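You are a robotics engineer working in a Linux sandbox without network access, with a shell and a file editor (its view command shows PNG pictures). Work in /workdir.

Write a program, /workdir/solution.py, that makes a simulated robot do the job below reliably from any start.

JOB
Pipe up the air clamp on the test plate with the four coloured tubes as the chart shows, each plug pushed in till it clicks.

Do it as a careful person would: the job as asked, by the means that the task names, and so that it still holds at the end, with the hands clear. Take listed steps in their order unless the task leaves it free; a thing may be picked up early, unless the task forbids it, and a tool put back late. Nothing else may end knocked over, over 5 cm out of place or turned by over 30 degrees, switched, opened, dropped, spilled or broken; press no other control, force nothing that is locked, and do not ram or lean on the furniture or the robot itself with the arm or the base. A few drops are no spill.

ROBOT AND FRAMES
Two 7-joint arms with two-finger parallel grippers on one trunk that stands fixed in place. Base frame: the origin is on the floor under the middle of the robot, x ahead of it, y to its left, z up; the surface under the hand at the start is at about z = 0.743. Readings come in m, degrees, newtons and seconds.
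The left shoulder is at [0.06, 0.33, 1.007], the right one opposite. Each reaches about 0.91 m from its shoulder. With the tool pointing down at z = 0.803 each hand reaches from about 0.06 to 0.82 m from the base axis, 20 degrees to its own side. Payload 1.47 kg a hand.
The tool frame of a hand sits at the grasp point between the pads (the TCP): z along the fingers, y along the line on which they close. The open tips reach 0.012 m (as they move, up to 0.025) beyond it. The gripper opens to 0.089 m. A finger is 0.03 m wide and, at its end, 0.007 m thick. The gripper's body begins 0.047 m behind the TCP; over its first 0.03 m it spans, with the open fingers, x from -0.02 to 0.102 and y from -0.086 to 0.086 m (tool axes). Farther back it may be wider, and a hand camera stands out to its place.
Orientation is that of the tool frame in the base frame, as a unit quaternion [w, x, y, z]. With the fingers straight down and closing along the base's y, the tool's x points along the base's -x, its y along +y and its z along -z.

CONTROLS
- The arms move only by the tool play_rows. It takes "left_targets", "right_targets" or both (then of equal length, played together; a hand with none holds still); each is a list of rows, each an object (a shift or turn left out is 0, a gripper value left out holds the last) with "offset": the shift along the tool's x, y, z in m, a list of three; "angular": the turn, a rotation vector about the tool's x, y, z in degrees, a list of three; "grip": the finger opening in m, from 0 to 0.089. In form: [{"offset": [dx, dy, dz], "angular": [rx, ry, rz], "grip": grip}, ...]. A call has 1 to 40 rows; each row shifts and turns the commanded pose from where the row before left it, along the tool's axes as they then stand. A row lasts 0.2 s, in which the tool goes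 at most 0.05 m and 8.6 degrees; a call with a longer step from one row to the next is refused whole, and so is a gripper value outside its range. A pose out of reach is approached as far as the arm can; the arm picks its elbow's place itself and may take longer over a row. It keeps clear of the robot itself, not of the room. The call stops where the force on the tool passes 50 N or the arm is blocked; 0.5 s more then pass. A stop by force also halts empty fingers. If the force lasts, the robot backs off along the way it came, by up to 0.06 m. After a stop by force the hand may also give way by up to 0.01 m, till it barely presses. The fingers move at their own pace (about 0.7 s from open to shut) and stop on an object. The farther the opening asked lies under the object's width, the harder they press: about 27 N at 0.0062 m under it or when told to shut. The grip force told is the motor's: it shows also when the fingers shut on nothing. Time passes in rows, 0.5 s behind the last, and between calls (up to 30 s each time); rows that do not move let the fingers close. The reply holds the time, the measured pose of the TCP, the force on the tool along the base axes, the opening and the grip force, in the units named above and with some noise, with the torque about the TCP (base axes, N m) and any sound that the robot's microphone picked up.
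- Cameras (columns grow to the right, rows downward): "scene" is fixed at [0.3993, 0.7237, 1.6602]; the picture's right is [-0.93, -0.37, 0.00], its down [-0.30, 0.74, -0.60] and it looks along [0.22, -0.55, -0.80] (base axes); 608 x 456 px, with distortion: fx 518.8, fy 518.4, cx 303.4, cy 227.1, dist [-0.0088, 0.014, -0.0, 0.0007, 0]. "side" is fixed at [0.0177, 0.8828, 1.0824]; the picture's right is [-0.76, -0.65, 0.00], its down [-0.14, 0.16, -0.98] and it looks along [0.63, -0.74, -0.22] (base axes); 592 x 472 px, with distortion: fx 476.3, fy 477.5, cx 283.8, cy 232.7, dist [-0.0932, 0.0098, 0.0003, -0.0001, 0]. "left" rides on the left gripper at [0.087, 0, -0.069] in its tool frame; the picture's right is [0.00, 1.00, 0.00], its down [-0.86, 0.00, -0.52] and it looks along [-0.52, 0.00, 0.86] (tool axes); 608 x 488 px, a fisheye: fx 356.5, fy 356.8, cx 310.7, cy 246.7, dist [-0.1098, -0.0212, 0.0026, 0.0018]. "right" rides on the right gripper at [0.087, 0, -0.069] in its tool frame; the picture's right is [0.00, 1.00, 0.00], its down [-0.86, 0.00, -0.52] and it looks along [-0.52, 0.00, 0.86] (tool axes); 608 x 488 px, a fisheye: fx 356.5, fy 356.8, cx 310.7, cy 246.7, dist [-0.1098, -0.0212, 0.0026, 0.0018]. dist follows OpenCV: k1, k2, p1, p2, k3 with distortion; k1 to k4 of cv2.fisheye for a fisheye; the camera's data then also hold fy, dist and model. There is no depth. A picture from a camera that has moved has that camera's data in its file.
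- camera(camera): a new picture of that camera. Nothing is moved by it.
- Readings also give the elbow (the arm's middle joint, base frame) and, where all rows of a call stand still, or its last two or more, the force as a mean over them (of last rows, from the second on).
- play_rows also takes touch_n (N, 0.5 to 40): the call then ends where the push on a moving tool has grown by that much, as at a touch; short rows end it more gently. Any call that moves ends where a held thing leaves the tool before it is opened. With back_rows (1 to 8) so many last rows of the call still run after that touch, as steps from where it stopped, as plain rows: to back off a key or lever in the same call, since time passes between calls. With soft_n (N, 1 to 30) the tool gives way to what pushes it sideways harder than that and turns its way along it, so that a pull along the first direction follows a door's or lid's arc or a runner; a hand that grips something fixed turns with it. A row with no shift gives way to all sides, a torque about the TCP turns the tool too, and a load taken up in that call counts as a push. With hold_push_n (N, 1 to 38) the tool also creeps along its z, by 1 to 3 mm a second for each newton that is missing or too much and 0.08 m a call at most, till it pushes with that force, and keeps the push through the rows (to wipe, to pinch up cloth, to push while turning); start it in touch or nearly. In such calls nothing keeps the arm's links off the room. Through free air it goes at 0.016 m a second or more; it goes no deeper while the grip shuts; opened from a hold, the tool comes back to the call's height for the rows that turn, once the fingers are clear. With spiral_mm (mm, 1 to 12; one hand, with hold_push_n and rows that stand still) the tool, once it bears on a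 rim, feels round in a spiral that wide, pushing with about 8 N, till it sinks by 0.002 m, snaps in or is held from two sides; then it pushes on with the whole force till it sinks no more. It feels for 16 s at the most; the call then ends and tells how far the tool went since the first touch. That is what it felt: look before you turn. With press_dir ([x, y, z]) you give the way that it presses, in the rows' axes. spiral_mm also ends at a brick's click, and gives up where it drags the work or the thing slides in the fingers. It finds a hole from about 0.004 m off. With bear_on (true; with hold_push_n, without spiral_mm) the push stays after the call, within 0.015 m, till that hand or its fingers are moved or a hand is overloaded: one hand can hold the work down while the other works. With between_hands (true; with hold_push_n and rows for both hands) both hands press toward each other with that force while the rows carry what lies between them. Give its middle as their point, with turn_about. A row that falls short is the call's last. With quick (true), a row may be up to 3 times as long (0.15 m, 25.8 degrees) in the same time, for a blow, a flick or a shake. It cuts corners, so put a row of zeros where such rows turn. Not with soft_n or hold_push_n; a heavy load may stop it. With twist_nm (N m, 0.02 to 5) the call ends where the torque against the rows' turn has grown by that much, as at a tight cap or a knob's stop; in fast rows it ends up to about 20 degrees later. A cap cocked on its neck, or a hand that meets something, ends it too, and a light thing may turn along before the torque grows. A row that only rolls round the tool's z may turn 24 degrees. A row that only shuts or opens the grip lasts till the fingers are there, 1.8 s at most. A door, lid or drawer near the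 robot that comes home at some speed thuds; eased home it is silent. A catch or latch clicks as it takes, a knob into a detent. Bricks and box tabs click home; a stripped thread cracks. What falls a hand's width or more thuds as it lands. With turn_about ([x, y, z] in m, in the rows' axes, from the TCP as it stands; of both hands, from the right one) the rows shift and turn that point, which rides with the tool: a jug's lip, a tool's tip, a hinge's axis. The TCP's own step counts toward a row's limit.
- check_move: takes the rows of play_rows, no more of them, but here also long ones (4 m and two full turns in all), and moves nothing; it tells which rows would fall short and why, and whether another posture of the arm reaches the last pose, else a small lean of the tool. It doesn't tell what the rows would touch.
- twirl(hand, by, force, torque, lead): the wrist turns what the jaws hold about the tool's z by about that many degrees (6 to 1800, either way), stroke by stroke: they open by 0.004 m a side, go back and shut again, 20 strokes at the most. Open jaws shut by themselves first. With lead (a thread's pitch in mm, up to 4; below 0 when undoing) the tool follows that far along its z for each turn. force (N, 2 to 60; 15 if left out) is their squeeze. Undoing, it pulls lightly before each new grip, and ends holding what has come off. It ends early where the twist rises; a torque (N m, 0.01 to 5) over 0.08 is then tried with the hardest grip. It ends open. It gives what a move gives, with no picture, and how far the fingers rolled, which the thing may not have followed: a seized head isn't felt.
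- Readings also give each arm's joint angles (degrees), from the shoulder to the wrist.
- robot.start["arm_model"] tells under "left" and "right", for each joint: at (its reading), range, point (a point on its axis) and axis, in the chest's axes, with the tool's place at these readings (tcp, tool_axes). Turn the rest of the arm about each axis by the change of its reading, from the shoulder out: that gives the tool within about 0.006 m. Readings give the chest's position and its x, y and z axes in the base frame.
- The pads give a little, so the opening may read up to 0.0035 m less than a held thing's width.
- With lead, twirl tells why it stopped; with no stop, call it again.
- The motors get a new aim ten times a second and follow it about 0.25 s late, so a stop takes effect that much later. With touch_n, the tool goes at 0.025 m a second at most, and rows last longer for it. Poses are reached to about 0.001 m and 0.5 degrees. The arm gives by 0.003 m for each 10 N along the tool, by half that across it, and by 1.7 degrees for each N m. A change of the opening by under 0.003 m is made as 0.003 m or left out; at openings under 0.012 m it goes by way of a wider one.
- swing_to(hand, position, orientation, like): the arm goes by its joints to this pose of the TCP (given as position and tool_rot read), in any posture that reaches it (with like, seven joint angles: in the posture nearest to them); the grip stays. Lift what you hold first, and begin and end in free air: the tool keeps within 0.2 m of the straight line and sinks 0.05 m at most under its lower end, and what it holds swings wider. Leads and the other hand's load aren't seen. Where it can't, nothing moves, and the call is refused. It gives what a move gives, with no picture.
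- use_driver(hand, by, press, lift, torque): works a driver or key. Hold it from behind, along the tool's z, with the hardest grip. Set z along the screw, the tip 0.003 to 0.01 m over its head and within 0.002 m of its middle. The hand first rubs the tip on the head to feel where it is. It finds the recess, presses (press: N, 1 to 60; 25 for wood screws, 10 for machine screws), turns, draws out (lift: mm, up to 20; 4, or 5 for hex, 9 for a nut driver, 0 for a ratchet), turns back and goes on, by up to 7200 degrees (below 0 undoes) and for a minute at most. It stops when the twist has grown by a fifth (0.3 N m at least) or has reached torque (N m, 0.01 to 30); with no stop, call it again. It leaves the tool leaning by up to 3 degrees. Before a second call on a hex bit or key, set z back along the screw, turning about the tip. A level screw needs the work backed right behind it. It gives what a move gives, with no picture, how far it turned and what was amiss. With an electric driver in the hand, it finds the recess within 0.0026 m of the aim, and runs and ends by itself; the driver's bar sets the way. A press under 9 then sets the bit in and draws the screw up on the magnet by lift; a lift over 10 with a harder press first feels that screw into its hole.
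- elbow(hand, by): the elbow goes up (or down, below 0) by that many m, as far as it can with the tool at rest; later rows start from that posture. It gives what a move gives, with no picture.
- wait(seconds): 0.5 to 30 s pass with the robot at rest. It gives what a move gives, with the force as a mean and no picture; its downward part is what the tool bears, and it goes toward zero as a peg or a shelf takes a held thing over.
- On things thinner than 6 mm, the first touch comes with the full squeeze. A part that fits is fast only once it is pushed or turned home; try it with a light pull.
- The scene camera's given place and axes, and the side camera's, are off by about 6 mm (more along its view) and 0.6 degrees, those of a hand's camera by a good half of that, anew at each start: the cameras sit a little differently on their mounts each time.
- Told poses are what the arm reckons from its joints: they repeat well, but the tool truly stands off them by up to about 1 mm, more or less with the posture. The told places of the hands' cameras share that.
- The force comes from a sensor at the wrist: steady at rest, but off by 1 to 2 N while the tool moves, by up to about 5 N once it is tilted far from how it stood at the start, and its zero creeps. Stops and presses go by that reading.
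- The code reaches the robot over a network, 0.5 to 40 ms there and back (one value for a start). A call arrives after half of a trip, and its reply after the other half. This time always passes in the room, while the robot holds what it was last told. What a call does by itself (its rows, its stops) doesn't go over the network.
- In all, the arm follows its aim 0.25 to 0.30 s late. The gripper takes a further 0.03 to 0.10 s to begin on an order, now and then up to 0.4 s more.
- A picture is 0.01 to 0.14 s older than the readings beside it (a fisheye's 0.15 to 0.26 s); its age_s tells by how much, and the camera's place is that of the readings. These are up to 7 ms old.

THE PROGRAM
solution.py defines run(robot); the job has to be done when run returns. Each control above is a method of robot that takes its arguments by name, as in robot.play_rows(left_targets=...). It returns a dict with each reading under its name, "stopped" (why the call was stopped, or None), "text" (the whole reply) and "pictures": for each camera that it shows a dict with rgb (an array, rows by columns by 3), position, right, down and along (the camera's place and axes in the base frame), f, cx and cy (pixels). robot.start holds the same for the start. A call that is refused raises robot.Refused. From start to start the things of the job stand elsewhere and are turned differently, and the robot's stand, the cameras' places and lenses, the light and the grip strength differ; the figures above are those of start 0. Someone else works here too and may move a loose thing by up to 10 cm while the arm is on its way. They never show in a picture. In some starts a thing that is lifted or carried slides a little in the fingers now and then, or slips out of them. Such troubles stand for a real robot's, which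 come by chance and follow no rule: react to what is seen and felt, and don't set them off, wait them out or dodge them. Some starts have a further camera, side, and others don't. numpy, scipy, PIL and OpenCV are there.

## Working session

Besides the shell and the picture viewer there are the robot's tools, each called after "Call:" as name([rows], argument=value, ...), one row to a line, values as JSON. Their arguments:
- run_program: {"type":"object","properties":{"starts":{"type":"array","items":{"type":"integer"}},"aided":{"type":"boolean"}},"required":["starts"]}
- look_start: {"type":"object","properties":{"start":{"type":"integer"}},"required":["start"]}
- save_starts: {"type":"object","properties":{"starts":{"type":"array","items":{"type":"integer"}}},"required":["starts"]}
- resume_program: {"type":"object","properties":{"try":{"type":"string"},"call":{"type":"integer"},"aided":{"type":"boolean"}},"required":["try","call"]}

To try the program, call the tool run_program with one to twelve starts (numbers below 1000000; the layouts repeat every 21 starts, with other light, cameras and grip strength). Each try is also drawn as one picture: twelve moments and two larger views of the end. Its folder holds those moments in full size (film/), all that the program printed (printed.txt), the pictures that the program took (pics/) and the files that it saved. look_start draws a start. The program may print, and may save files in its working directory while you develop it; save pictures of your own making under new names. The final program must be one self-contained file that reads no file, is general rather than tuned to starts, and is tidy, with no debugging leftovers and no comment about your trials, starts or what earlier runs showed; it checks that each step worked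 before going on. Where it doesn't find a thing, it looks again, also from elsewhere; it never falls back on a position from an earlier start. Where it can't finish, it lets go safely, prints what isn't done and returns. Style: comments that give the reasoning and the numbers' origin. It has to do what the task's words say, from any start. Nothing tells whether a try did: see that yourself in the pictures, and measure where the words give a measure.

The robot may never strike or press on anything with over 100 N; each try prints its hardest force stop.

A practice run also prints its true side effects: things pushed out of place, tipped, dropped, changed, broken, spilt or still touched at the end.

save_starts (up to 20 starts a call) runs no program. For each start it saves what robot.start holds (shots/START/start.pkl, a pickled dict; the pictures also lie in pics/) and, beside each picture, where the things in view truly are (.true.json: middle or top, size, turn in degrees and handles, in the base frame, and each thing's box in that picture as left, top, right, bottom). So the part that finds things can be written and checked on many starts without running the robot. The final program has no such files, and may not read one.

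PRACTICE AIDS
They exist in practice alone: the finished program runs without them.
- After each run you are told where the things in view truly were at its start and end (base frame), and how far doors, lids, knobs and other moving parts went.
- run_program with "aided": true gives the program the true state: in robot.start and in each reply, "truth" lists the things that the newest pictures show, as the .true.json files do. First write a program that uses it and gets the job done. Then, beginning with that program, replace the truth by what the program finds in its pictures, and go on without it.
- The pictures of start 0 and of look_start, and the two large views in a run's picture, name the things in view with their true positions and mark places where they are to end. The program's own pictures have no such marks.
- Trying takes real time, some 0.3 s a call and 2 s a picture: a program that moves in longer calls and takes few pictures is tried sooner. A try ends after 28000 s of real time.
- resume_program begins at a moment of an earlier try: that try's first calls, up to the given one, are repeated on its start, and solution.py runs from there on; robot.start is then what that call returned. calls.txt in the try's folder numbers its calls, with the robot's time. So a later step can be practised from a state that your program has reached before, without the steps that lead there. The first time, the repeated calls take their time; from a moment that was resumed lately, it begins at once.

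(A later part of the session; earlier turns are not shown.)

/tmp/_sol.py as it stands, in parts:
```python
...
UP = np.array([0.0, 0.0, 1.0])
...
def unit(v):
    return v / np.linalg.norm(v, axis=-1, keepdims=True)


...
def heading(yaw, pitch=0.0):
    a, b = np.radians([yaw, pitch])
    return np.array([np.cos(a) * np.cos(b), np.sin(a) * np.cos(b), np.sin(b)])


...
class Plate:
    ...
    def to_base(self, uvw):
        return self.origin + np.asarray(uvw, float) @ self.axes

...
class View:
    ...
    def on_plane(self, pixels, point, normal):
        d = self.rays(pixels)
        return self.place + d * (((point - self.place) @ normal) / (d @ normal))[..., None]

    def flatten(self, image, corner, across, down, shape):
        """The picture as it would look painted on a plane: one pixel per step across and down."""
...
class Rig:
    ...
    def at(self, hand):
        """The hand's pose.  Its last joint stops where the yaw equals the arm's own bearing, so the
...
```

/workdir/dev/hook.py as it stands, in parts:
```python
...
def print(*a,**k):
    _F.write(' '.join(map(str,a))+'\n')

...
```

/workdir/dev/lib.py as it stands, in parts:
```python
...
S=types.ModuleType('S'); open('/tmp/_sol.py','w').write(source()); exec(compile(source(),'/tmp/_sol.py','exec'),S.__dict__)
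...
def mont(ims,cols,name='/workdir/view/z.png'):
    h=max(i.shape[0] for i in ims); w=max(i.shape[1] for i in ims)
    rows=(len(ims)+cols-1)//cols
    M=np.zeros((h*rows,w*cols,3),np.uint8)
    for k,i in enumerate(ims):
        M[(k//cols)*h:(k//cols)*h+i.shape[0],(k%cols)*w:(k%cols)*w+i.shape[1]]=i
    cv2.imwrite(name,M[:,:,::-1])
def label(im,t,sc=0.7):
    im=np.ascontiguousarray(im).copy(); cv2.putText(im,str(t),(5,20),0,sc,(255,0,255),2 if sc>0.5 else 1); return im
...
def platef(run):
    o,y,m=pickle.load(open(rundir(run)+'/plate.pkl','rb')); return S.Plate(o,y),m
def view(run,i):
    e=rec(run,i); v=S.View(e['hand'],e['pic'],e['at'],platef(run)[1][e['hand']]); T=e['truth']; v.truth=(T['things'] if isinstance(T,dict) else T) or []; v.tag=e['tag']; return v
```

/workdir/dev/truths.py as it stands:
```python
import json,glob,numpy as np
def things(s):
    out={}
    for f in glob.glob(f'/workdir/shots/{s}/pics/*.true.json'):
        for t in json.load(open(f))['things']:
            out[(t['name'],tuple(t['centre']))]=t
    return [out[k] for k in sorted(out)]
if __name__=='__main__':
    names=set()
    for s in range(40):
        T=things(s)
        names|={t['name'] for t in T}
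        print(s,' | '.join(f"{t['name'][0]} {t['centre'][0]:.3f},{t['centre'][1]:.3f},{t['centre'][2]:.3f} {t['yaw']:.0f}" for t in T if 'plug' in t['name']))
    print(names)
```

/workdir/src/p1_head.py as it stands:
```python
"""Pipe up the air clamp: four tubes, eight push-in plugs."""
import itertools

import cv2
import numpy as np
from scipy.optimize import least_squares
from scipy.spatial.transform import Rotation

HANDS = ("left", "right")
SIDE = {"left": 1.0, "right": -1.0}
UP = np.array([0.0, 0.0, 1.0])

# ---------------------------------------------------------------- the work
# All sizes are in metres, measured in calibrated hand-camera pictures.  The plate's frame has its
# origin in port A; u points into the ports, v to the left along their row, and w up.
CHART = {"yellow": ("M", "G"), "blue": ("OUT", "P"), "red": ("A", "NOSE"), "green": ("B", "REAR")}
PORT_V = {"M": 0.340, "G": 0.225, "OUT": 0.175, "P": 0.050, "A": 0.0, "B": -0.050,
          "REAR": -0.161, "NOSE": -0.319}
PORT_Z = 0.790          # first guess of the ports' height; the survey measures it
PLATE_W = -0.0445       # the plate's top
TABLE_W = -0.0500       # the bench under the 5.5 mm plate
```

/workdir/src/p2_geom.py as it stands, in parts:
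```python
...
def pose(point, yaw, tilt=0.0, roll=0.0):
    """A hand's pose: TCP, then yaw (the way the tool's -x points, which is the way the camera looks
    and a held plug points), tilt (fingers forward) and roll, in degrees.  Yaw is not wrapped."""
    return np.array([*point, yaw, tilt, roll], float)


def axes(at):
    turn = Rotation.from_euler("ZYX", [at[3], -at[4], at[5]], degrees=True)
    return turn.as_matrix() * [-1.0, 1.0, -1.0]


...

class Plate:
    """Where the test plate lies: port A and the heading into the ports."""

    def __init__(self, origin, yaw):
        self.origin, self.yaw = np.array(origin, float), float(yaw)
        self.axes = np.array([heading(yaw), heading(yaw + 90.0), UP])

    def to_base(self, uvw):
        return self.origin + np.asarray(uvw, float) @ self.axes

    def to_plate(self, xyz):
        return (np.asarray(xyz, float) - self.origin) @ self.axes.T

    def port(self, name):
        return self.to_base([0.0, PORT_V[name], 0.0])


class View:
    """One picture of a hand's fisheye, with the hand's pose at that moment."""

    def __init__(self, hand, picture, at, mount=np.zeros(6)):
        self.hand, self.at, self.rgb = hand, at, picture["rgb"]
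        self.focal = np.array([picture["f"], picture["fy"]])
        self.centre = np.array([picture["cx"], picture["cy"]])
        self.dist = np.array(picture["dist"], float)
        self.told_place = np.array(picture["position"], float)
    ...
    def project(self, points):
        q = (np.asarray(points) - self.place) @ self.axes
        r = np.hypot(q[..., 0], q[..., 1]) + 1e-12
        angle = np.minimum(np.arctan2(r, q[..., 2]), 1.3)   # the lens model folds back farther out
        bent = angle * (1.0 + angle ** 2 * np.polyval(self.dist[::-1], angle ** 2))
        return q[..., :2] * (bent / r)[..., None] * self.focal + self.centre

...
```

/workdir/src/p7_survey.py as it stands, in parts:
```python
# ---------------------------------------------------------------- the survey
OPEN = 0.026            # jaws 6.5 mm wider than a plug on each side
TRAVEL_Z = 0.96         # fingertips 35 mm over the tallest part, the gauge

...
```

View /workdir/view/z.png

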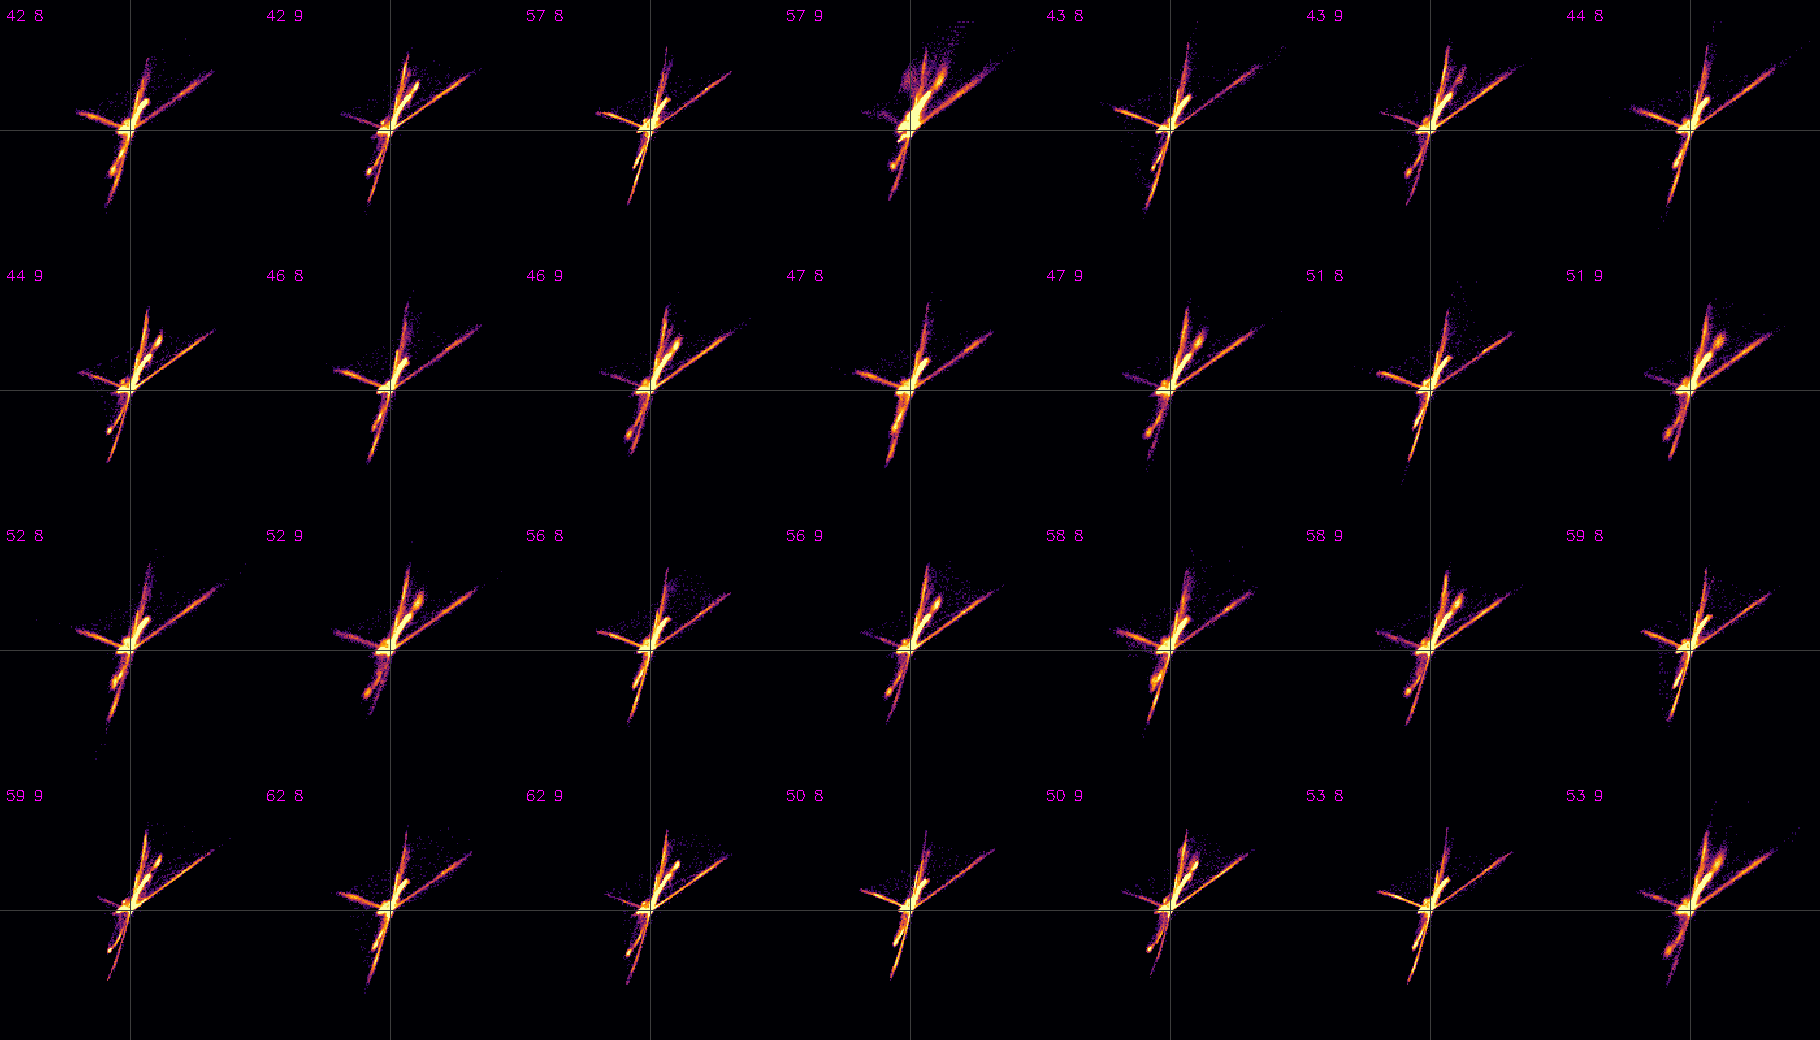

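```bash
cd /workdir/src; cat >> p1_head.py <<'E'
PLATE = (-0.210, 0.090, -0.500, 0.500, TABLE_W, PLATE_W)      # boxes: from and to in u, v and w
BENCH = (-0.310, 0.450, -0.650, 0.650, -0.090, TABLE_W)
FIXTURES = np.array([
    (0.000, 0.042, 0.319, 0.361, PLATE_W, 0.032),       # gauge block
    (0.004, 0.034, 0.306, 0.374, 0.032, 0.104),         # its dial
    (0.000, 0.060, 0.153, 0.247, PLATE_W, 0.032),       # regulator
    (0.006, 0.054, 0.177, 0.223, 0.032, 0.078),         # its knob
    (0.060, 0.125, 0.190, 0.210, PLATE_W, 0.012),       # its supply pipe
    (0.000, 0.040, -0.072, 0.072, PLATE_W, 0.032),      # valve
    (0.002, 0.038, -0.062, 0.062, 0.032, 0.062),        # its solenoid and silencers
    (0.000, 0.062, -0.338, -0.142, PLATE_W, 0.036),     # clamp cylinder
    (-0.002, 0.064, -0.384, -0.338, -0.034, 0.034),     # its rod and pad
    (0.120, 0.400, -0.360, 0.360, TABLE_W, 0.080),      # wherever the leaning chart may stand
    (0.160, 0.400, -0.360, 0.360, 0.080, 0.225)])

# A plug, along its axis from its middle: from, to and radius of each part.
STUB, SLEEVE = (-0.036, -0.021, 0.0035), (-0.021, 0.0025, 0.0065)     # tube and sleeve, coloured
COLLAR, STEM = (0.0025, 0.009, 0.0065), (0.009, 0.021, 0.003)         # brass
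SPAN = {"yellow": 0.315, "blue": 0.323, "red": 0.465, "green": 0.315}  # plug to plug, lying straight

# ---------------------------------------------------------------- the hands
OPEN = 0.026            # jaws 6.5 mm wider than a plug on each side
FINGERTIP = 0.025       # how far the fingers reach past the TCP at that opening
GRIPPER = np.array([                                    # boxes in the tool's x, y and z, jaws at OPEN
    (-0.016, 0.016, 0.013, 0.020, 0.012, FINGERTIP), (-0.016, 0.016, -0.020, -0.013, 0.012, FINGERTIP),
    (-0.016, 0.016, 0.013, 0.028, -0.020, 0.012), (-0.016, 0.016, -0.028, -0.013, -0.020, 0.012),
    (-0.019, 0.019, 0.013, 0.040, -0.030, -0.008), (-0.019, 0.019, -0.040, -0.013, -0.030, -0.008),
    (-0.019, 0.019, 0.020, 0.066, -0.060, -0.024), (-0.019, 0.019, -0.066, -0.020, -0.060, -0.024),
    (-0.024, 0.037, -0.052, 0.052, -0.155, -0.046),     # body
    (-0.058, -0.030, -0.018, 0.018, -0.127, -0.085),    # block on its front
    (0.037, 0.112, -0.020, 0.020, -0.125, -0.064),      # camera
    (-0.045, 0.045, -0.045, 0.045, -0.270, -0.155)])    # wrist
E
python3 - <<'E'
s=open('p7_survey.py').read()
s=s.replace("OPEN = 0.026            # jaws 6.5 mm wider than a plug on each side\n","")
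open('p7_survey.py','w').write(s)
s=open('p2_geom.py').read()
s=s.replace('''class Plate:''','''def skin(box, step=0.008):
    """Points on the faces of a box."""
    ticks = [np.linspace(a, b, int((b - a) / step) + 2) for a, b in np.reshape(box, (3, 2))]
    points = np.stack(np.meshgrid(*ticks), -1).reshape(-1, 3)
    return points[((points == box[0::2]) | (points == box[1::2])).any(1)]


def box_distance(points, boxes):
    """How far each point is from the nearest box; below 0 inside one."""
    boxes = np.reshape(boxes, (-1, 6))
    out = np.maximum(boxes[:, 0::2] - points[..., None, :], points[..., None, :] - boxes[:, 1::2])
    return (np.linalg.norm(np.maximum(out, 0.0), axis=-1) + np.minimum(out.max(-1), 0.0)).min(-1)


GRIPPER_SKIN = [skin(box) for box in GRIPPER]


class Plate:''')
s=s.replace('''class View:''','''    def floor(self, xyz):
        """The height of what lies under a point: the plate or the bench."""
        u, v, _ = np.moveaxis(self.to_plate(xyz), -1, 0)
        on_plate = (u > PLATE[0]) & (u < PLATE[1]) & (np.abs(v) < PLATE[3])
        return self.origin[2] + np.where(on_plate, PLATE_W, TABLE_W)

    def clearance(self, at, boxes=FIXTURES):
        """How near the hand comes to the boxes at this pose."""
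        return box_distance(self.to_plate(at[:3] + np.vstack(GRIPPER_SKIN) @ axes(at).T), boxes).min()


class View:''').replace('''0.0])


    def floor''','''0.0])

    def floor''')
open('p2_geom.py','w').write(s)
E
cd ../dev; cat > u3.py <<'E'
from lib import *
from truths import things
for s in range(21):
    c=[t for t in things(s) if 'chart' in t['name']]
    if c: print(s,c[0]['centre'],c[0].get('size'),c[0].get('yaw'),end=' | ')
def draw(im,v,pts,box,col,k):
    c=np.array(np.meshgrid(box[0:2],box[2:4],box[4:6],indexing='ij')).reshape(3,-1).T
    for i in range(8):
        for b in (1,2,4):
            if not i&b:
                L=pts(np.linspace(c[i],c[i|b],12)); uv=(v.project(L)+0.5)*k-0.5
                cv2.polylines(im,[(uv*16).astype(np.int32)],False,col,1,cv2.LINE_AA,4)
ims=[]
for r,i in ((42,2),(42,3),(42,4),(42,5),(53,8),(53,9)):
    v=view(r,i); pl,_=platef(r); k=1.5; im=cv2.resize(v.rgb,None,fx=k,fy=k,interpolation=cv2.INTER_CUBIC)
    for b in [*S.FIXTURES[:9],S.PLATE,S.BENCH]: draw(im,v,pl.to_base,np.array(b),(255,0,255),k)
    if i==2:
        for b in S.GRIPPER[:9]: draw(im,v,lambda p:v.at[:3]+p@S.axes(v.at).T,b,(0,255,255),k)
    ims.append(im[(200 if i<8 else 0):(732 if i<8 else 532)])
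mont(ims,2)
E
python3 u3.py
```

```text
4 [0.932, 0.036, 0.873] [0.42, 0.193, 0.265] -93.0 | 12 [0.9, -0.042, 0.873] [0.42, 0.193, 0.265] -89.0 | 
```

View /workdir/view/z.png

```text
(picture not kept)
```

```bash
cd /workdir/src; cat > p4_plugs.py <<'E'


# ---------------------------------------------------------------- finding tubes and plugs
def sample(image, pixels):
    """The image's values at an array of pixels; 0 outside it."""
    flat = np.reshape(pixels, (-1, pixels.shape[-2], 2)).astype(np.float32)
    values = [cv2.remap(image, flat[k:k + 30000], None, cv2.INTER_LINEAR) for k in range(0, len(flat), 30000)]
    return np.concatenate(values).reshape(pixels.shape[:-1] + image.shape[2:])


def colour_cast(views, plate):
    """The colour in which a camera shows the plate's grey mat."""
    mat = plate.to_base(skin(np.array([-0.19, -0.02, -0.48, 0.48, PLATE_W, PLATE_W]), 0.01))
    rgb = np.vstack([sample(view.rgb, view.project(mat)) for view in views]).astype(float)
    rgb = rgb[(rgb.min(1) > 50) & (rgb.max(1) < 250)]
    return np.median(rgb / rgb.mean(1, keepdims=True), 0)


def read_colours(view, plate, cast):
    """Give the view a map from 0 to 1 for each tube's colour, and maps of what hides the bench."""
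    r, g, b = np.moveaxis(view.rgb.astype(np.float32) / cast.astype(np.float32), -1, 0)
    total = r + g + b + 12.0        # damps the grain in the dark
    x, y = (r - g) / total, (r + g - 2.0 * b) / total
    # In (x, y) red lies at (.50, .54), yellow and brass at (.11, .67), green at (-.31, .16) and blue
    # at (-.14, -.67); the bench's wood at (.10, .27) and the plate's green strip at (-.07, 0).
    off_yellow = np.maximum(x - 0.165 * y, 0.0) + np.maximum(-x - 0.05, 0.0)
    maps = {"red": (x - 0.25 * np.abs(y) - 0.06) / 0.24, "green": (0.25 * np.minimum(y, 0.0) - x - 0.07) / 0.17,
            "blue": (-y - 0.10) / 0.45, "yellow": (y - 1.5 * off_yellow - 0.22) / 0.34}
    view.colour = {name: np.clip(values, 0.0, 1.0) for name, values in maps.items()}

    def not_behind(bodies):
        mask = np.ones(r.shape, np.float32)
        for points in bodies:
            points = points[unit(points - view.place) @ view.axes[:, 2] > 0.3]
            if len(points) > 2:
                cv2.fillConvexPoly(mask, cv2.convexHull(view.project(points).round().astype(np.int32)), 0.0)
        return mask

    in_lens = (cv2.blur(view.rgb.max(2), (5, 5)) > 8).astype(np.float32)
    view.past_hand = in_lens * not_behind(view.at[:3] + part @ axes(view.at).T for part in GRIPPER_SKIN[:9])
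    view.open = view.past_hand * not_behind(plate.to_base(skin(box, 0.02)) for box in FIXTURES[:9])


class Hold:
    """A place to take a tube by: a plug's middle and the way it points, or a spot on the tube."""

    def __init__(self, colour, point, yaw, pitch=0.0, is_plug=True, quality=0.0):
        self.colour, self.point, self.yaw, self.pitch = colour, np.array(point, float), yaw, pitch
        self.is_plug, self.quality = is_plug, quality
        self.axis = heading(yaw, pitch)

    def __repr__(self):
        return f"{self.colour} {'plug' if self.is_plug else 'tube'} at {self.point.round(3)}"


def outline_distance(view, pixels, point, axis, part):
    """How many pixels each of the pixels lies outside the outline of a part of a plug."""
    side = unit(np.cross(axis, view.place - point))
    angles = np.arange(12)[:, None] * np.pi / 6.0
    rim = part[2] * (np.cos(angles) * side + np.sin(angles) * np.cross(axis, side))
    corners = view.project(point + np.vstack([rim + part[0] * axis, rim + part[1] * axis]))
    hull = corners[cv2.convexHull(corners.astype(np.float32), returnPoints=False)[:, 0]]
    edges = np.roll(hull, -1, 0) - hull
    normals = unit(edges[:, ::-1] * [1.0, -1.0] + 1e-9)
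    return (pixels @ normals.T - (hull * normals).sum(1)).max(1)


def fit_plug(views, guess, prior, mask="open"):
    """Move a model of the plug until its outline matches the colours in the views.  prior gives further
    misfits of (point, yaw, pitch).  The result's quality is the share of the sleeve that is explained."""
    def regions(plug, margin):
        found = []
        for view in views:
            ends = view.project(plug.point + np.outer([STUB[0], 0.0, STEM[1]], plug.axis))
            scale = view.focal[0] / np.linalg.norm(plug.point - view.place)     # pixels a metre
            low, high = ends.min(0) - 0.016 * scale, ends.max(0) + 0.016 * scale
            stride = max(1, int(scale * 0.0009))
            pixels = np.mgrid[int(low[0]):int(high[0]):stride, int(low[1]):int(high[1]):stride].reshape(2, -1).T
            near = outline_distance(view, pixels, plug.point, plug.axis, (STUB[0], STEM[1], SLEEVE[2]))
            back = unit(ends[0] - ends[1])
            pixels = pixels[(near < margin * scale) & ((pixels - ends[0]) @ back < -0.002 * scale)]
            if len(pixels):
                pixels = pixels[sample(getattr(view, mask), pixels) > 0.5]
            if len(pixels) > 20:
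                seen = [sample(view.colour[name], pixels) for name in (plug.colour, "yellow")]
                found.append((view, pixels, seen, scale))
        return found

    def drawn(view, pixels, x, soft):
        axis = heading(x[3], x[4])
        stub, sleeve, collar, stem = [1.0 / (1.0 + np.exp(np.clip(
            outline_distance(view, pixels, x[:3], axis, part) / soft, -30, 30))) for part in (STUB, SLEEVE, COLLAR, STEM)]
        colour, brass = np.maximum(stub, sleeve), np.maximum(collar, stem)
        if (view.place - x[:3]) @ axis < SLEEVE[1]:     # seen from behind, the sleeve hides the collar
            return colour, np.maximum(brass - colour, 0.0)
        return np.maximum(colour - brass, 0.0), brass

    def misfits(x, found, blur):
        errors = []
        for view, pixels, (own, yellow), scale in found:
            colour, brass = drawn(view, pixels, x, 0.5 + blur * scale)
            # Brass glints and mirrors, so it reads less yellow than it is, and counts for less.
            error = [own - colour - 0.8 * brass] if guess.colour == "yellow" else [own - colour, 0.5 * (yellow - 0.8 * brass)]
            errors.append(np.concatenate(error) * 25.0 / np.sqrt(len(pixels)))
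        return np.concatenate(errors + [prior(x[:3], x[3], x[4])])

    plug, x = guess, np.r_[guess.point, guess.yaw, guess.pitch]
    for margin, blur in ((0.007, 0.0008), (0.003, 0.0)):
        found = regions(plug, margin)
        if len(found) < len(views):
            return Hold(guess.colour, guess.point, guess.yaw, guess.pitch)
        steps = np.array([0.001, 0.001, 0.001, 2.0, 2.0])
        x = x + steps * least_squares(lambda d: misfits(x + steps * d, found, blur), np.zeros(5),
                                      ftol=1e-3, max_nfev=15).x
        plug = Hold(guess.colour, x[:3], x[3], x[4])
    overlaps = []
    for view, pixels, (own, _), scale in found:
        colour, brass = drawn(view, pixels, x, 0.5)
        colour = colour + 0.8 * brass * (guess.colour == "yellow")
        overlaps.append(np.minimum(own, colour).sum() / (np.maximum(own, colour).sum() + 1e-6))
    plug.quality = min(overlaps)
    return plug


# Where (along, across, in mm from its middle) a lying plug shows its own colour or not, and how much
# each group of points counts: sleeve, tube, beside the sleeve, beside the tube, ahead of the tip.
PLUG_PATTERN = [([(s, t) for s in (-17, -12, -7, -2) for t in (-4, 0, 4)], 1.0),
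                ([(s, 0) for s in (-28, -35, -42)], 0.4),
                ([(s, t) for s in (-17, -10, -3) for t in (-11, 11)], -0.5),
                ([(s, t) for s in (-33, -40) for t in (-8, 8)], -0.5),
                ([(s, t) for s in (30, 36) for t in (-4, 0, 4)], -1.5)]
BRASS_PATTERN = [([(6, -3), (6, 3), (12, 0), (17, 0)], 0.4)]
TUBE_PATTERN = [([(s, 0) for s in range(-20, 21, 5)], 1.0),
                ([(s, t) for s in (-20, -10, 0, 10, 20) for t in (-7, 7)], -1.0)]


class Map:
    """A view's colours painted on the plane in which lying tubes have their middle."""
    STEP = 0.0015
    CORNER = np.array([-0.42, -0.68, PLATE_W + 0.005])
    SHAPE = (410, 906)      # to 0.19 in u, short of the chart's coloured lines

    def __init__(self, view, plate):
        self.view, self.plate = view, plate
        self.colour = {name: view.flatten(values * view.open, plate.to_base(self.CORNER), plate.axes[1] * self.STEP,
                                          plate.axes[0] * self.STEP, self.SHAPE) for name, values in view.colour.items()}

    def points(self, cells):
        return self.plate.to_base(self.CORNER + np.c_[cells * self.STEP, np.zeros(len(cells))])

    def match(self, name, cells, pattern):
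        """The pattern's score at each cell, for each of 48 headings."""
        turns = np.exp(1j * np.radians(np.arange(48) * 7.5))
        score = 0.0
        for points, weight in pattern:
            z = (cells @ [1, 1j])[:, None, None] + turns[:, None] * (np.array(points) @ [1, 1j]) * 0.001 / self.STEP
            score = score + weight * sample(self.colour[name], np.stack([z.imag, z.real], -1)).mean(-1)
        return score

    def cells(self, chosen, near, within):
        cells = np.argwhere(chosen)
        if near is not None:
            cells = cells[np.linalg.norm((self.points(cells) - near)[:, :2], axis=1) < within]
        return cells

    def best(self, name, cells, score, least, apart, is_plug):
        """The best matches that lie at least some way apart."""
        holds, points, peaks = [], self.points(cells), score.max(1)
        while peaks.max() > least:
            k = peaks.argmax()
            holds.append(Hold(name, points[k], self.plate.yaw + 7.5 * score[k].argmax(), 0.0, is_plug, peaks[k]))
            peaks[np.linalg.norm(points - points[k], axis=1) < apart] = -np.inf
        return holds

    def plugs(self, name, near=None, within=0.0):
        thick = (cv2.blur(self.colour[name], (6, 6)) > 0.72).astype(np.uint8)     # a tube alone is too thin
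        cells = self.cells(cv2.dilate(thick, np.ones((9, 9), np.uint8)), near, within)
        cells = cells[cells.sum(1) % 2 == 0]
        if not len(cells):
            return []
        score = self.match(name, cells, PLUG_PATTERN) + self.match("yellow", cells, BRASS_PATTERN)
        return self.best(name, cells, score, 0.85, 0.025, True)[:4]

    def spots(self, name, near=None, within=0.0):
        """Places where the tube runs straight enough to be taken."""
        cells = self.cells(cv2.blur(self.colour[name], (3, 3)) > 0.55, near, within)
        if not len(cells):
            return []
        return self.best(name, cells, self.match(name, cells, TUBE_PATTERN), 0.5, 0.015, False)


def lying_plug(view, guess, plate):
    """A plug as one view shows it, if it lies on the plate or the bench."""
    height = plate.floor(guess.point) + SLEEVE[2]
    start = Hold(guess.colour, view.on_plane(view.project(guess.point), UP * height, UP), guess.yaw)
    return fit_plug([view], start, lambda point, yaw, pitch: [(point[2] - height) / 0.0003, pitch / 1.0])
E
cd ../dev; cat > u4.py <<'E'
from lib import *
import time
runs=eval(sys.argv[1]) if len(sys.argv)>1 else [42,57,43,44,46,47,51,52,56,58,59,62,50,53]
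ims=[]
for r in runs:
    pl,m=platef(r); out=[]; t=time.time()
    T={}
    for i in range(10):
        for x in view(r,i).truth:
            if 'plug' in x['name']: T[tuple(x['centre'])]=x['name'].split()[0]
    for i in (8,9):
        v=view(r,i); S.read_colours(v,pl,S.colour_cast([v],pl)); M=S.Map(v,pl); im=v.rgb.copy()
        for c in S.CHART:
            for g in M.plugs(c):
                p=S.lying_plug(v,g,pl)
                e=min((np.array(k)-p.point for k in T if T[k]==c),key=np.linalg.norm)
                ang=np.degrees(np.arccos(S.unit(p.point-v.place)@[0,0,-1]))
                out.append(f"{c[0]}{i} {g.quality:.2f}/{p.quality:.2f} {np.linalg.norm(e)*1000:.0f}mm {ang:.0f}°"+('!' if np.linalg.norm(e)>0.012 else ''))
                a,b=v.project(p.point+np.outer([-0.021,0.021],p.axis)).astype(int); cv2.arrowedLine(im,tuple(a),tuple(b),(255,0,255),1)
            for g in M.spots(c):
                a,b=v.project(g.point+np.outer([-0.003,0.003],g.axis)).astype(int); cv2.line(im,tuple(a),tuple(b),(0,0,0),1)
        ims.append(label(im[:340],f'{r}'))
    print(r,round(time.time()-t,1),' | '.join(sorted(out)))
mont(ims[:16],4)
E
python3 u4.py
```

```text
42 1.4 b8 0.86/0.50 23mm 23°! | b8 0.88/0.53 24mm 36°! | b8 1.30/0.73 3mm 38° | b8 1.37/0.78 1mm 24° | b9 0.90/0.50 25mm 52°! | b9 1.18/0.73 1mm 53° | b9 1.47/0.78 4mm 29° | g8 0.87/0.53 21mm 33°! | g8 1.38/0.70 4mm 19° | g8 1.39/0.69 2mm 35° | g9 1.30/0.68 4mm 44° | r8 1.37/0.76 0mm 27° | r9 0.87/0.52 21mm 32°! | r9 1.20/0.70 4mm 32° | r9 1.28/0.75 2mm 34° | y8 1.30/0.65 3mm 43° | y9 1.03/0.71 17mm 8°! | y9 1.51/0.75 0mm 9°
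57 1.1 b8 0.87/0.54 22mm 14°! | b8 1.18/0.70 1mm 31° | b8 1.46/0.80 3mm 17° | b9 1.38/0.76 1mm 27° | g8 0.85/0.52 25mm 33°! | g8 1.26/0.68 4mm 35° | g8 1.28/0.72 2mm 17° | g9 1.17/0.64 1mm 43° | r8 1.28/0.71 3mm 35° | r9 0.89/0.54 24mm 32°! | r9 0.95/0.61 2mm 41° | r9 1.38/0.77 3mm 34° | y8 1.47/0.69 8mm 37° | y9 1.09/0.69 22mm 16°! | y9 1.22/0.61 2mm 27° | y9 1.62/0.78 4mm 19°
43 1.7 b8 0.91/0.53 22mm 25°! | b8 0.91/0.54 20mm 24°! | b8 1.43/0.78 2mm 28° | b8 1.50/0.81 1mm 27° | b9 0.87/0.52 28mm 42°! | b9 1.40/0.78 5mm 40° | g8 0.85/0.53 21mm 16°! | g8 0.95/0.53 23mm 30°! | g8 1.43/0.74 2mm 19° | g8 1.49/0.78 2mm 32° | g9 1.28/0.69 5mm 38° | r8 1.46/0.78 2mm 29° | r9 0.88/0.53 20mm 30°! | r9 1.17/0.69 3mm 38° | r9 1.37/0.76 3mm 32° | y8 1.10/0.67 24mm 39°! | y8 1.13/0.71 4mm 58° | y8 1.62/0.74 3mm 37° | y9 1.08/0.71 19mm 23°! | y9 1.09/0.69 20mm 17°! | y9 1.54/0.74 4mm 25° | y9 1.64/0.78 4mm 20°
44 1.9 b8 0.87/0.51 26mm 34°! | b8 0.89/0.54 20mm 11°! | b8 1.27/0.76 4mm 36° | b8 1.42/0.79 2mm 13° | b9 1.19/0.74 2mm 51° | b9 1.50/0.81 1mm 21° | g8 0.90/0.50 24mm 28°! | g8 0.90/0.53 21mm 19°! | g8 1.37/0.74 3mm 31° | g8 1.43/0.76 2mm 21° | g9 0.89/0.79 21mm 56°! | g9 1.37/0.72 2mm 30° | r8 1.17/0.69 5mm 54° | r8 1.42/0.74 1mm 20° | r9 0.90/0.53 24mm 45°! | r9 1.25/0.73 1mm 47° | r9 1.30/0.69 3mm 24° | y8 1.00/0.54 82mm 40°! | y8 1.13/0.67 22mm 34°! | y8 1.47/0.72 7mm 55° | y8 1.57/0.73 1mm 32° | y9 1.08/0.70 17mm 19°! | y9 1.13/0.71 21mm 22°! | y9 1.53/0.71 2mm 21° | y9 1.63/0.77 4mm 25°
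46 1.5 b8 0.90/0.54 59mm 31°! | b8 0.93/0.44 107mm 26°! | b8 1.41/0.75 2mm 14° | b9 1.02/0.57 65mm 46°! | b9 1.27/0.63 2mm 41° | g8 0.90/0.52 24mm 29°! | g8 1.34/0.72 2mm 14° | g8 1.37/0.76 2mm 32° | g9 1.12/0.66 2mm 42° | r8 1.44/0.76 2mm 26° | r9 0.86/0.53 24mm 31°! | r9 1.29/0.73 1mm 31° | r9 1.33/0.75 2mm 33° | y8 1.16/0.63 27mm 54°! | y8 1.56/0.71 4mm 33° | y8 1.60/0.73 5mm 55° | y9 1.02/0.69 17mm 23°! | y9 1.14/0.70 20mm 27°! | y9 1.55/0.72 2mm 24° | y9 1.66/0.76 3mm 29°
47 1.6 b8 0.89/0.48 152mm 29°! | b8 0.93/0.51 112mm 25°! | b8 0.98/0.52 140mm 33°! | b8 1.37/0.80 3mm 17° | b9 1.36/0.79 5mm 45° | g8 0.86/0.51 21mm 15°! | g8 0.93/0.54 27mm 39°! | g8 1.41/0.76 5mm 41° | g8 1.45/0.76 3mm 15° | g9 1.22/0.68 5mm 46° | r8 1.38/0.73 3mm 24° | r9 0.87/0.52 23mm 28°! | r9 0.93/0.52 22mm 34°! | r9 1.33/0.72 2mm 30° | r9 1.39/0.79 3mm 36° | y8 0.93/0.67 24mm 37°! | y8 1.33/0.78 9mm 57° | y8 1.52/0.69 7mm 35° | y9 0.99/0.70 18mm 21°! | y9 1.07/0.70 19mm 22°! | y9 1.45/0.72 2mm 23° | y9 1.59/0.77 3mm 24°
51 1.6 b8 0.86/0.53 21mm 12°! | b8 0.94/0.54 23mm 32°! | b8 1.35/0.78 2mm 35° | b8 1.38/0.79 2mm 14° | b9 1.14/0.72 5mm 52° | b9 1.42/0.77 2mm 22° | g8 0.88/0.52 23mm 14°! | g8 0.91/0.53 23mm 33°! | g8 1.41/0.76 1mm 15° | g8 1.42/0.74 2mm 35° | g9 1.23/0.64 1mm 44° | r8 1.38/0.73 3mm 28° | r9 0.86/0.53 24mm 32°! | r9 1.26/0.69 2mm 34° | r9 1.36/0.74 2mm 34° | y8 1.18/0.62 33mm 56°! | y8 1.52/0.69 4mm 37° | y8 1.66/0.77 6mm 57° | y9 1.05/0.71 18mm 26°! | y9 1.12/0.69 22mm 26°! | y9 1.58/0.75 4mm 28° | y9 1.61/0.74 3mm 28°
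52 1.8 b8 0.98/0.53 25mm 26°! | b8 1.40/0.81 4mm 28° | b9 0.85/0.61 20mm 50°! | b9 0.87/0.80 7mm 56° | g8 0.89/0.52 19mm 22°! | g8 0.90/0.57 22mm 34°! | g8 1.31/0.74 2mm 23° | g8 1.32/0.73 1mm 36° | g9 0.89/0.50 22mm 53°! | g9 0.89/0.52 25mm 37°! | g9 1.23/0.70 4mm 54° | g9 1.48/0.80 3mm 35° | r8 0.86/0.47 28mm 51°! | r8 1.17/0.71 1mm 53° | r8 1.44/0.74 2mm 10° | r9 0.87/0.52 20mm 15°! | r9 0.91/0.52 24mm 45°! | r9 1.30/0.77 3mm 47° | r9 1.37/0.75 1mm 17° | y8 0.96/0.69 23mm 41°! | y8 1.55/0.72 4mm 39° | y9 1.05/0.69 21mm 16°! | y9 1.08/0.70 18mm 25°! | y9 1.58/0.74 2mm 27° | y9 1.61/0.78 3mm 18°
56 1.0 b8 0.87/0.52 22mm 24°! | b8 1.20/0.73 3mm 21° | b8 1.25/0.77 1mm 26° | b9 1.30/0.78 3mm 35° | g8 1.30/0.75 1mm 39° | g8 1.36/0.68 3mm 16° | g9 1.20/0.66 4mm 44° | r8 1.28/0.70 2mm 25° | r9 1.23/0.67 3mm 34° | r9 1.36/0.75 1mm 34° | y8 0.98/0.63 25mm 54°! | y8 1.39/0.65 7mm 55° | y8 1.48/0.65 5mm 34° | y9 1.12/0.69 20mm 29°! | y9 1.17/0.52 134mm 19°! | y9 1.49/0.70 4mm 19° | y9 1.66/0.76 2mm 31°
58 1.6 b8 0.90/0.53 23mm 32°! | b8 1.27/0.75 3mm 34° | b8 1.30/0.77 3mm 11° | b9 0.95/0.49 26mm 50°! | b9 1.22/0.76 3mm 52° | b9 1.41/0.79 4mm 28° | g8 0.87/0.55 22mm 29°! | g8 0.89/0.52 21mm 27°! | g8 1.30/0.75 4mm 30° | g8 1.45/0.75 2mm 29° | g9 1.45/0.77 6mm 40° | r8 1.28/0.74 3mm 25° | r9 1.17/0.66 5mm 32° | r9 1.27/0.75 2mm 31° | y8 1.15/0.69 10mm 33° | y8 1.19/0.62 54mm 36°! | y8 1.44/0.69 7mm 52° | y8 1.44/0.74 4mm 32° | y9 1.15/0.62 28mm 26°! | y9 1.18/0.60 48mm 23°! | y9 1.44/0.70 5mm 15° | y9 1.67/0.84 3mm 29°
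59 1.6 b8 0.86/0.52 22mm 22°! | b8 1.29/0.74 3mm 25° | b8 1.33/0.64 1mm 27° | b9 1.33/0.78 2mm 33° | g8 0.87/0.53 21mm 32°! | g8 0.91/0.47 91mm 29°! | g8 0.95/0.55 42mm 33°! | g8 1.48/0.71 2mm 33° | r8 0.99/0.60 2mm 59° | r8 1.38/0.71 1mm 25° | r9 0.89/0.53 23mm 36°! | r9 1.29/0.68 2mm 34° | r9 1.38/0.73 1mm 38° | y8 1.08/0.68 22mm 54°! | y8 1.17/0.70 25mm 35°! | y8 1.52/0.72 4mm 55° | y8 1.56/0.72 9mm 34° | y9 1.03/0.69 20mm 20°! | y9 1.16/0.71 18mm 31°! | y9 1.48/0.73 3mm 22° | y9 1.66/0.82 7mm 32°
62 1.5 b8 0.86/0.55 25mm 31°! | b8 0.88/0.53 19mm 14°! | b8 1.25/0.75 4mm 33° | b8 1.38/0.79 1mm 16° | b9 1.11/0.89 11mm 54° | b9 1.40/0.78 4mm 36° | g8 1.37/0.71 3mm 17° | g8 1.41/0.72 2mm 32° | g9 1.09/0.61 5mm 41° | r8 0.94/0.78 12mm 59° | r8 1.30/0.73 1mm 21° | r9 1.19/0.66 2mm 30° | r9 1.25/0.72 3mm 36° | y8 1.04/0.68 23mm 36°! | y8 1.12/0.59 76mm 41°! | y8 1.42/0.67 9mm 56° | y8 1.50/0.72 4mm 34° | y9 0.96/0.51 38mm 20°! | y9 1.02/0.68 18mm 26°! | y9 1.50/0.68 3mm 27° | y9 1.55/0.74 3mm 23°
50 1.0 b8 0.85/0.54 23mm 27°! | b8 1.17/0.71 1mm 19° | b8 1.25/0.77 2mm 29° | b9 1.09/0.66 2mm 38° | g8 1.22/0.63 2mm 25° | g8 1.24/0.66 2mm 33° | g9 1.16/0.60 2mm 40° | r8 1.27/0.69 2mm 29° | r9 1.15/0.67 2mm 32° | r9 1.21/0.68 1mm 33° | y8 1.07/0.83 18mm 59°! | y8 1.35/0.70 8mm 40° | y9 1.04/0.68 18mm 29°! | y9 1.47/0.70 2mm 31° | y9 1.52/0.76 3mm 16°
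53 1.2 b8 0.86/0.54 24mm 34°! | b8 1.30/0.72 2mm 22° | b8 1.34/0.77 3mm 36° | b9 1.37/0.77 1mm 41° | g8 1.27/0.65 1mm 25° | g8 1.46/0.75 4mm 23° | g9 1.43/0.75 1mm 32° | r8 1.40/0.71 4mm 24° | r9 0.85/0.51 21mm 29°! | r9 0.91/0.53 25mm 31°! | r9 1.26/0.70 2mm 31° | r9 1.39/0.78 3mm 34° | y8 1.06/0.68 25mm 40°! | y8 1.47/0.68 7mm 38° | y9 1.01/0.70 20mm 15°! | y9 1.09/0.69 18mm 25°! | y9 1.57/0.76 3mm 18° | y9 1.58/0.75 2mm 27°
```

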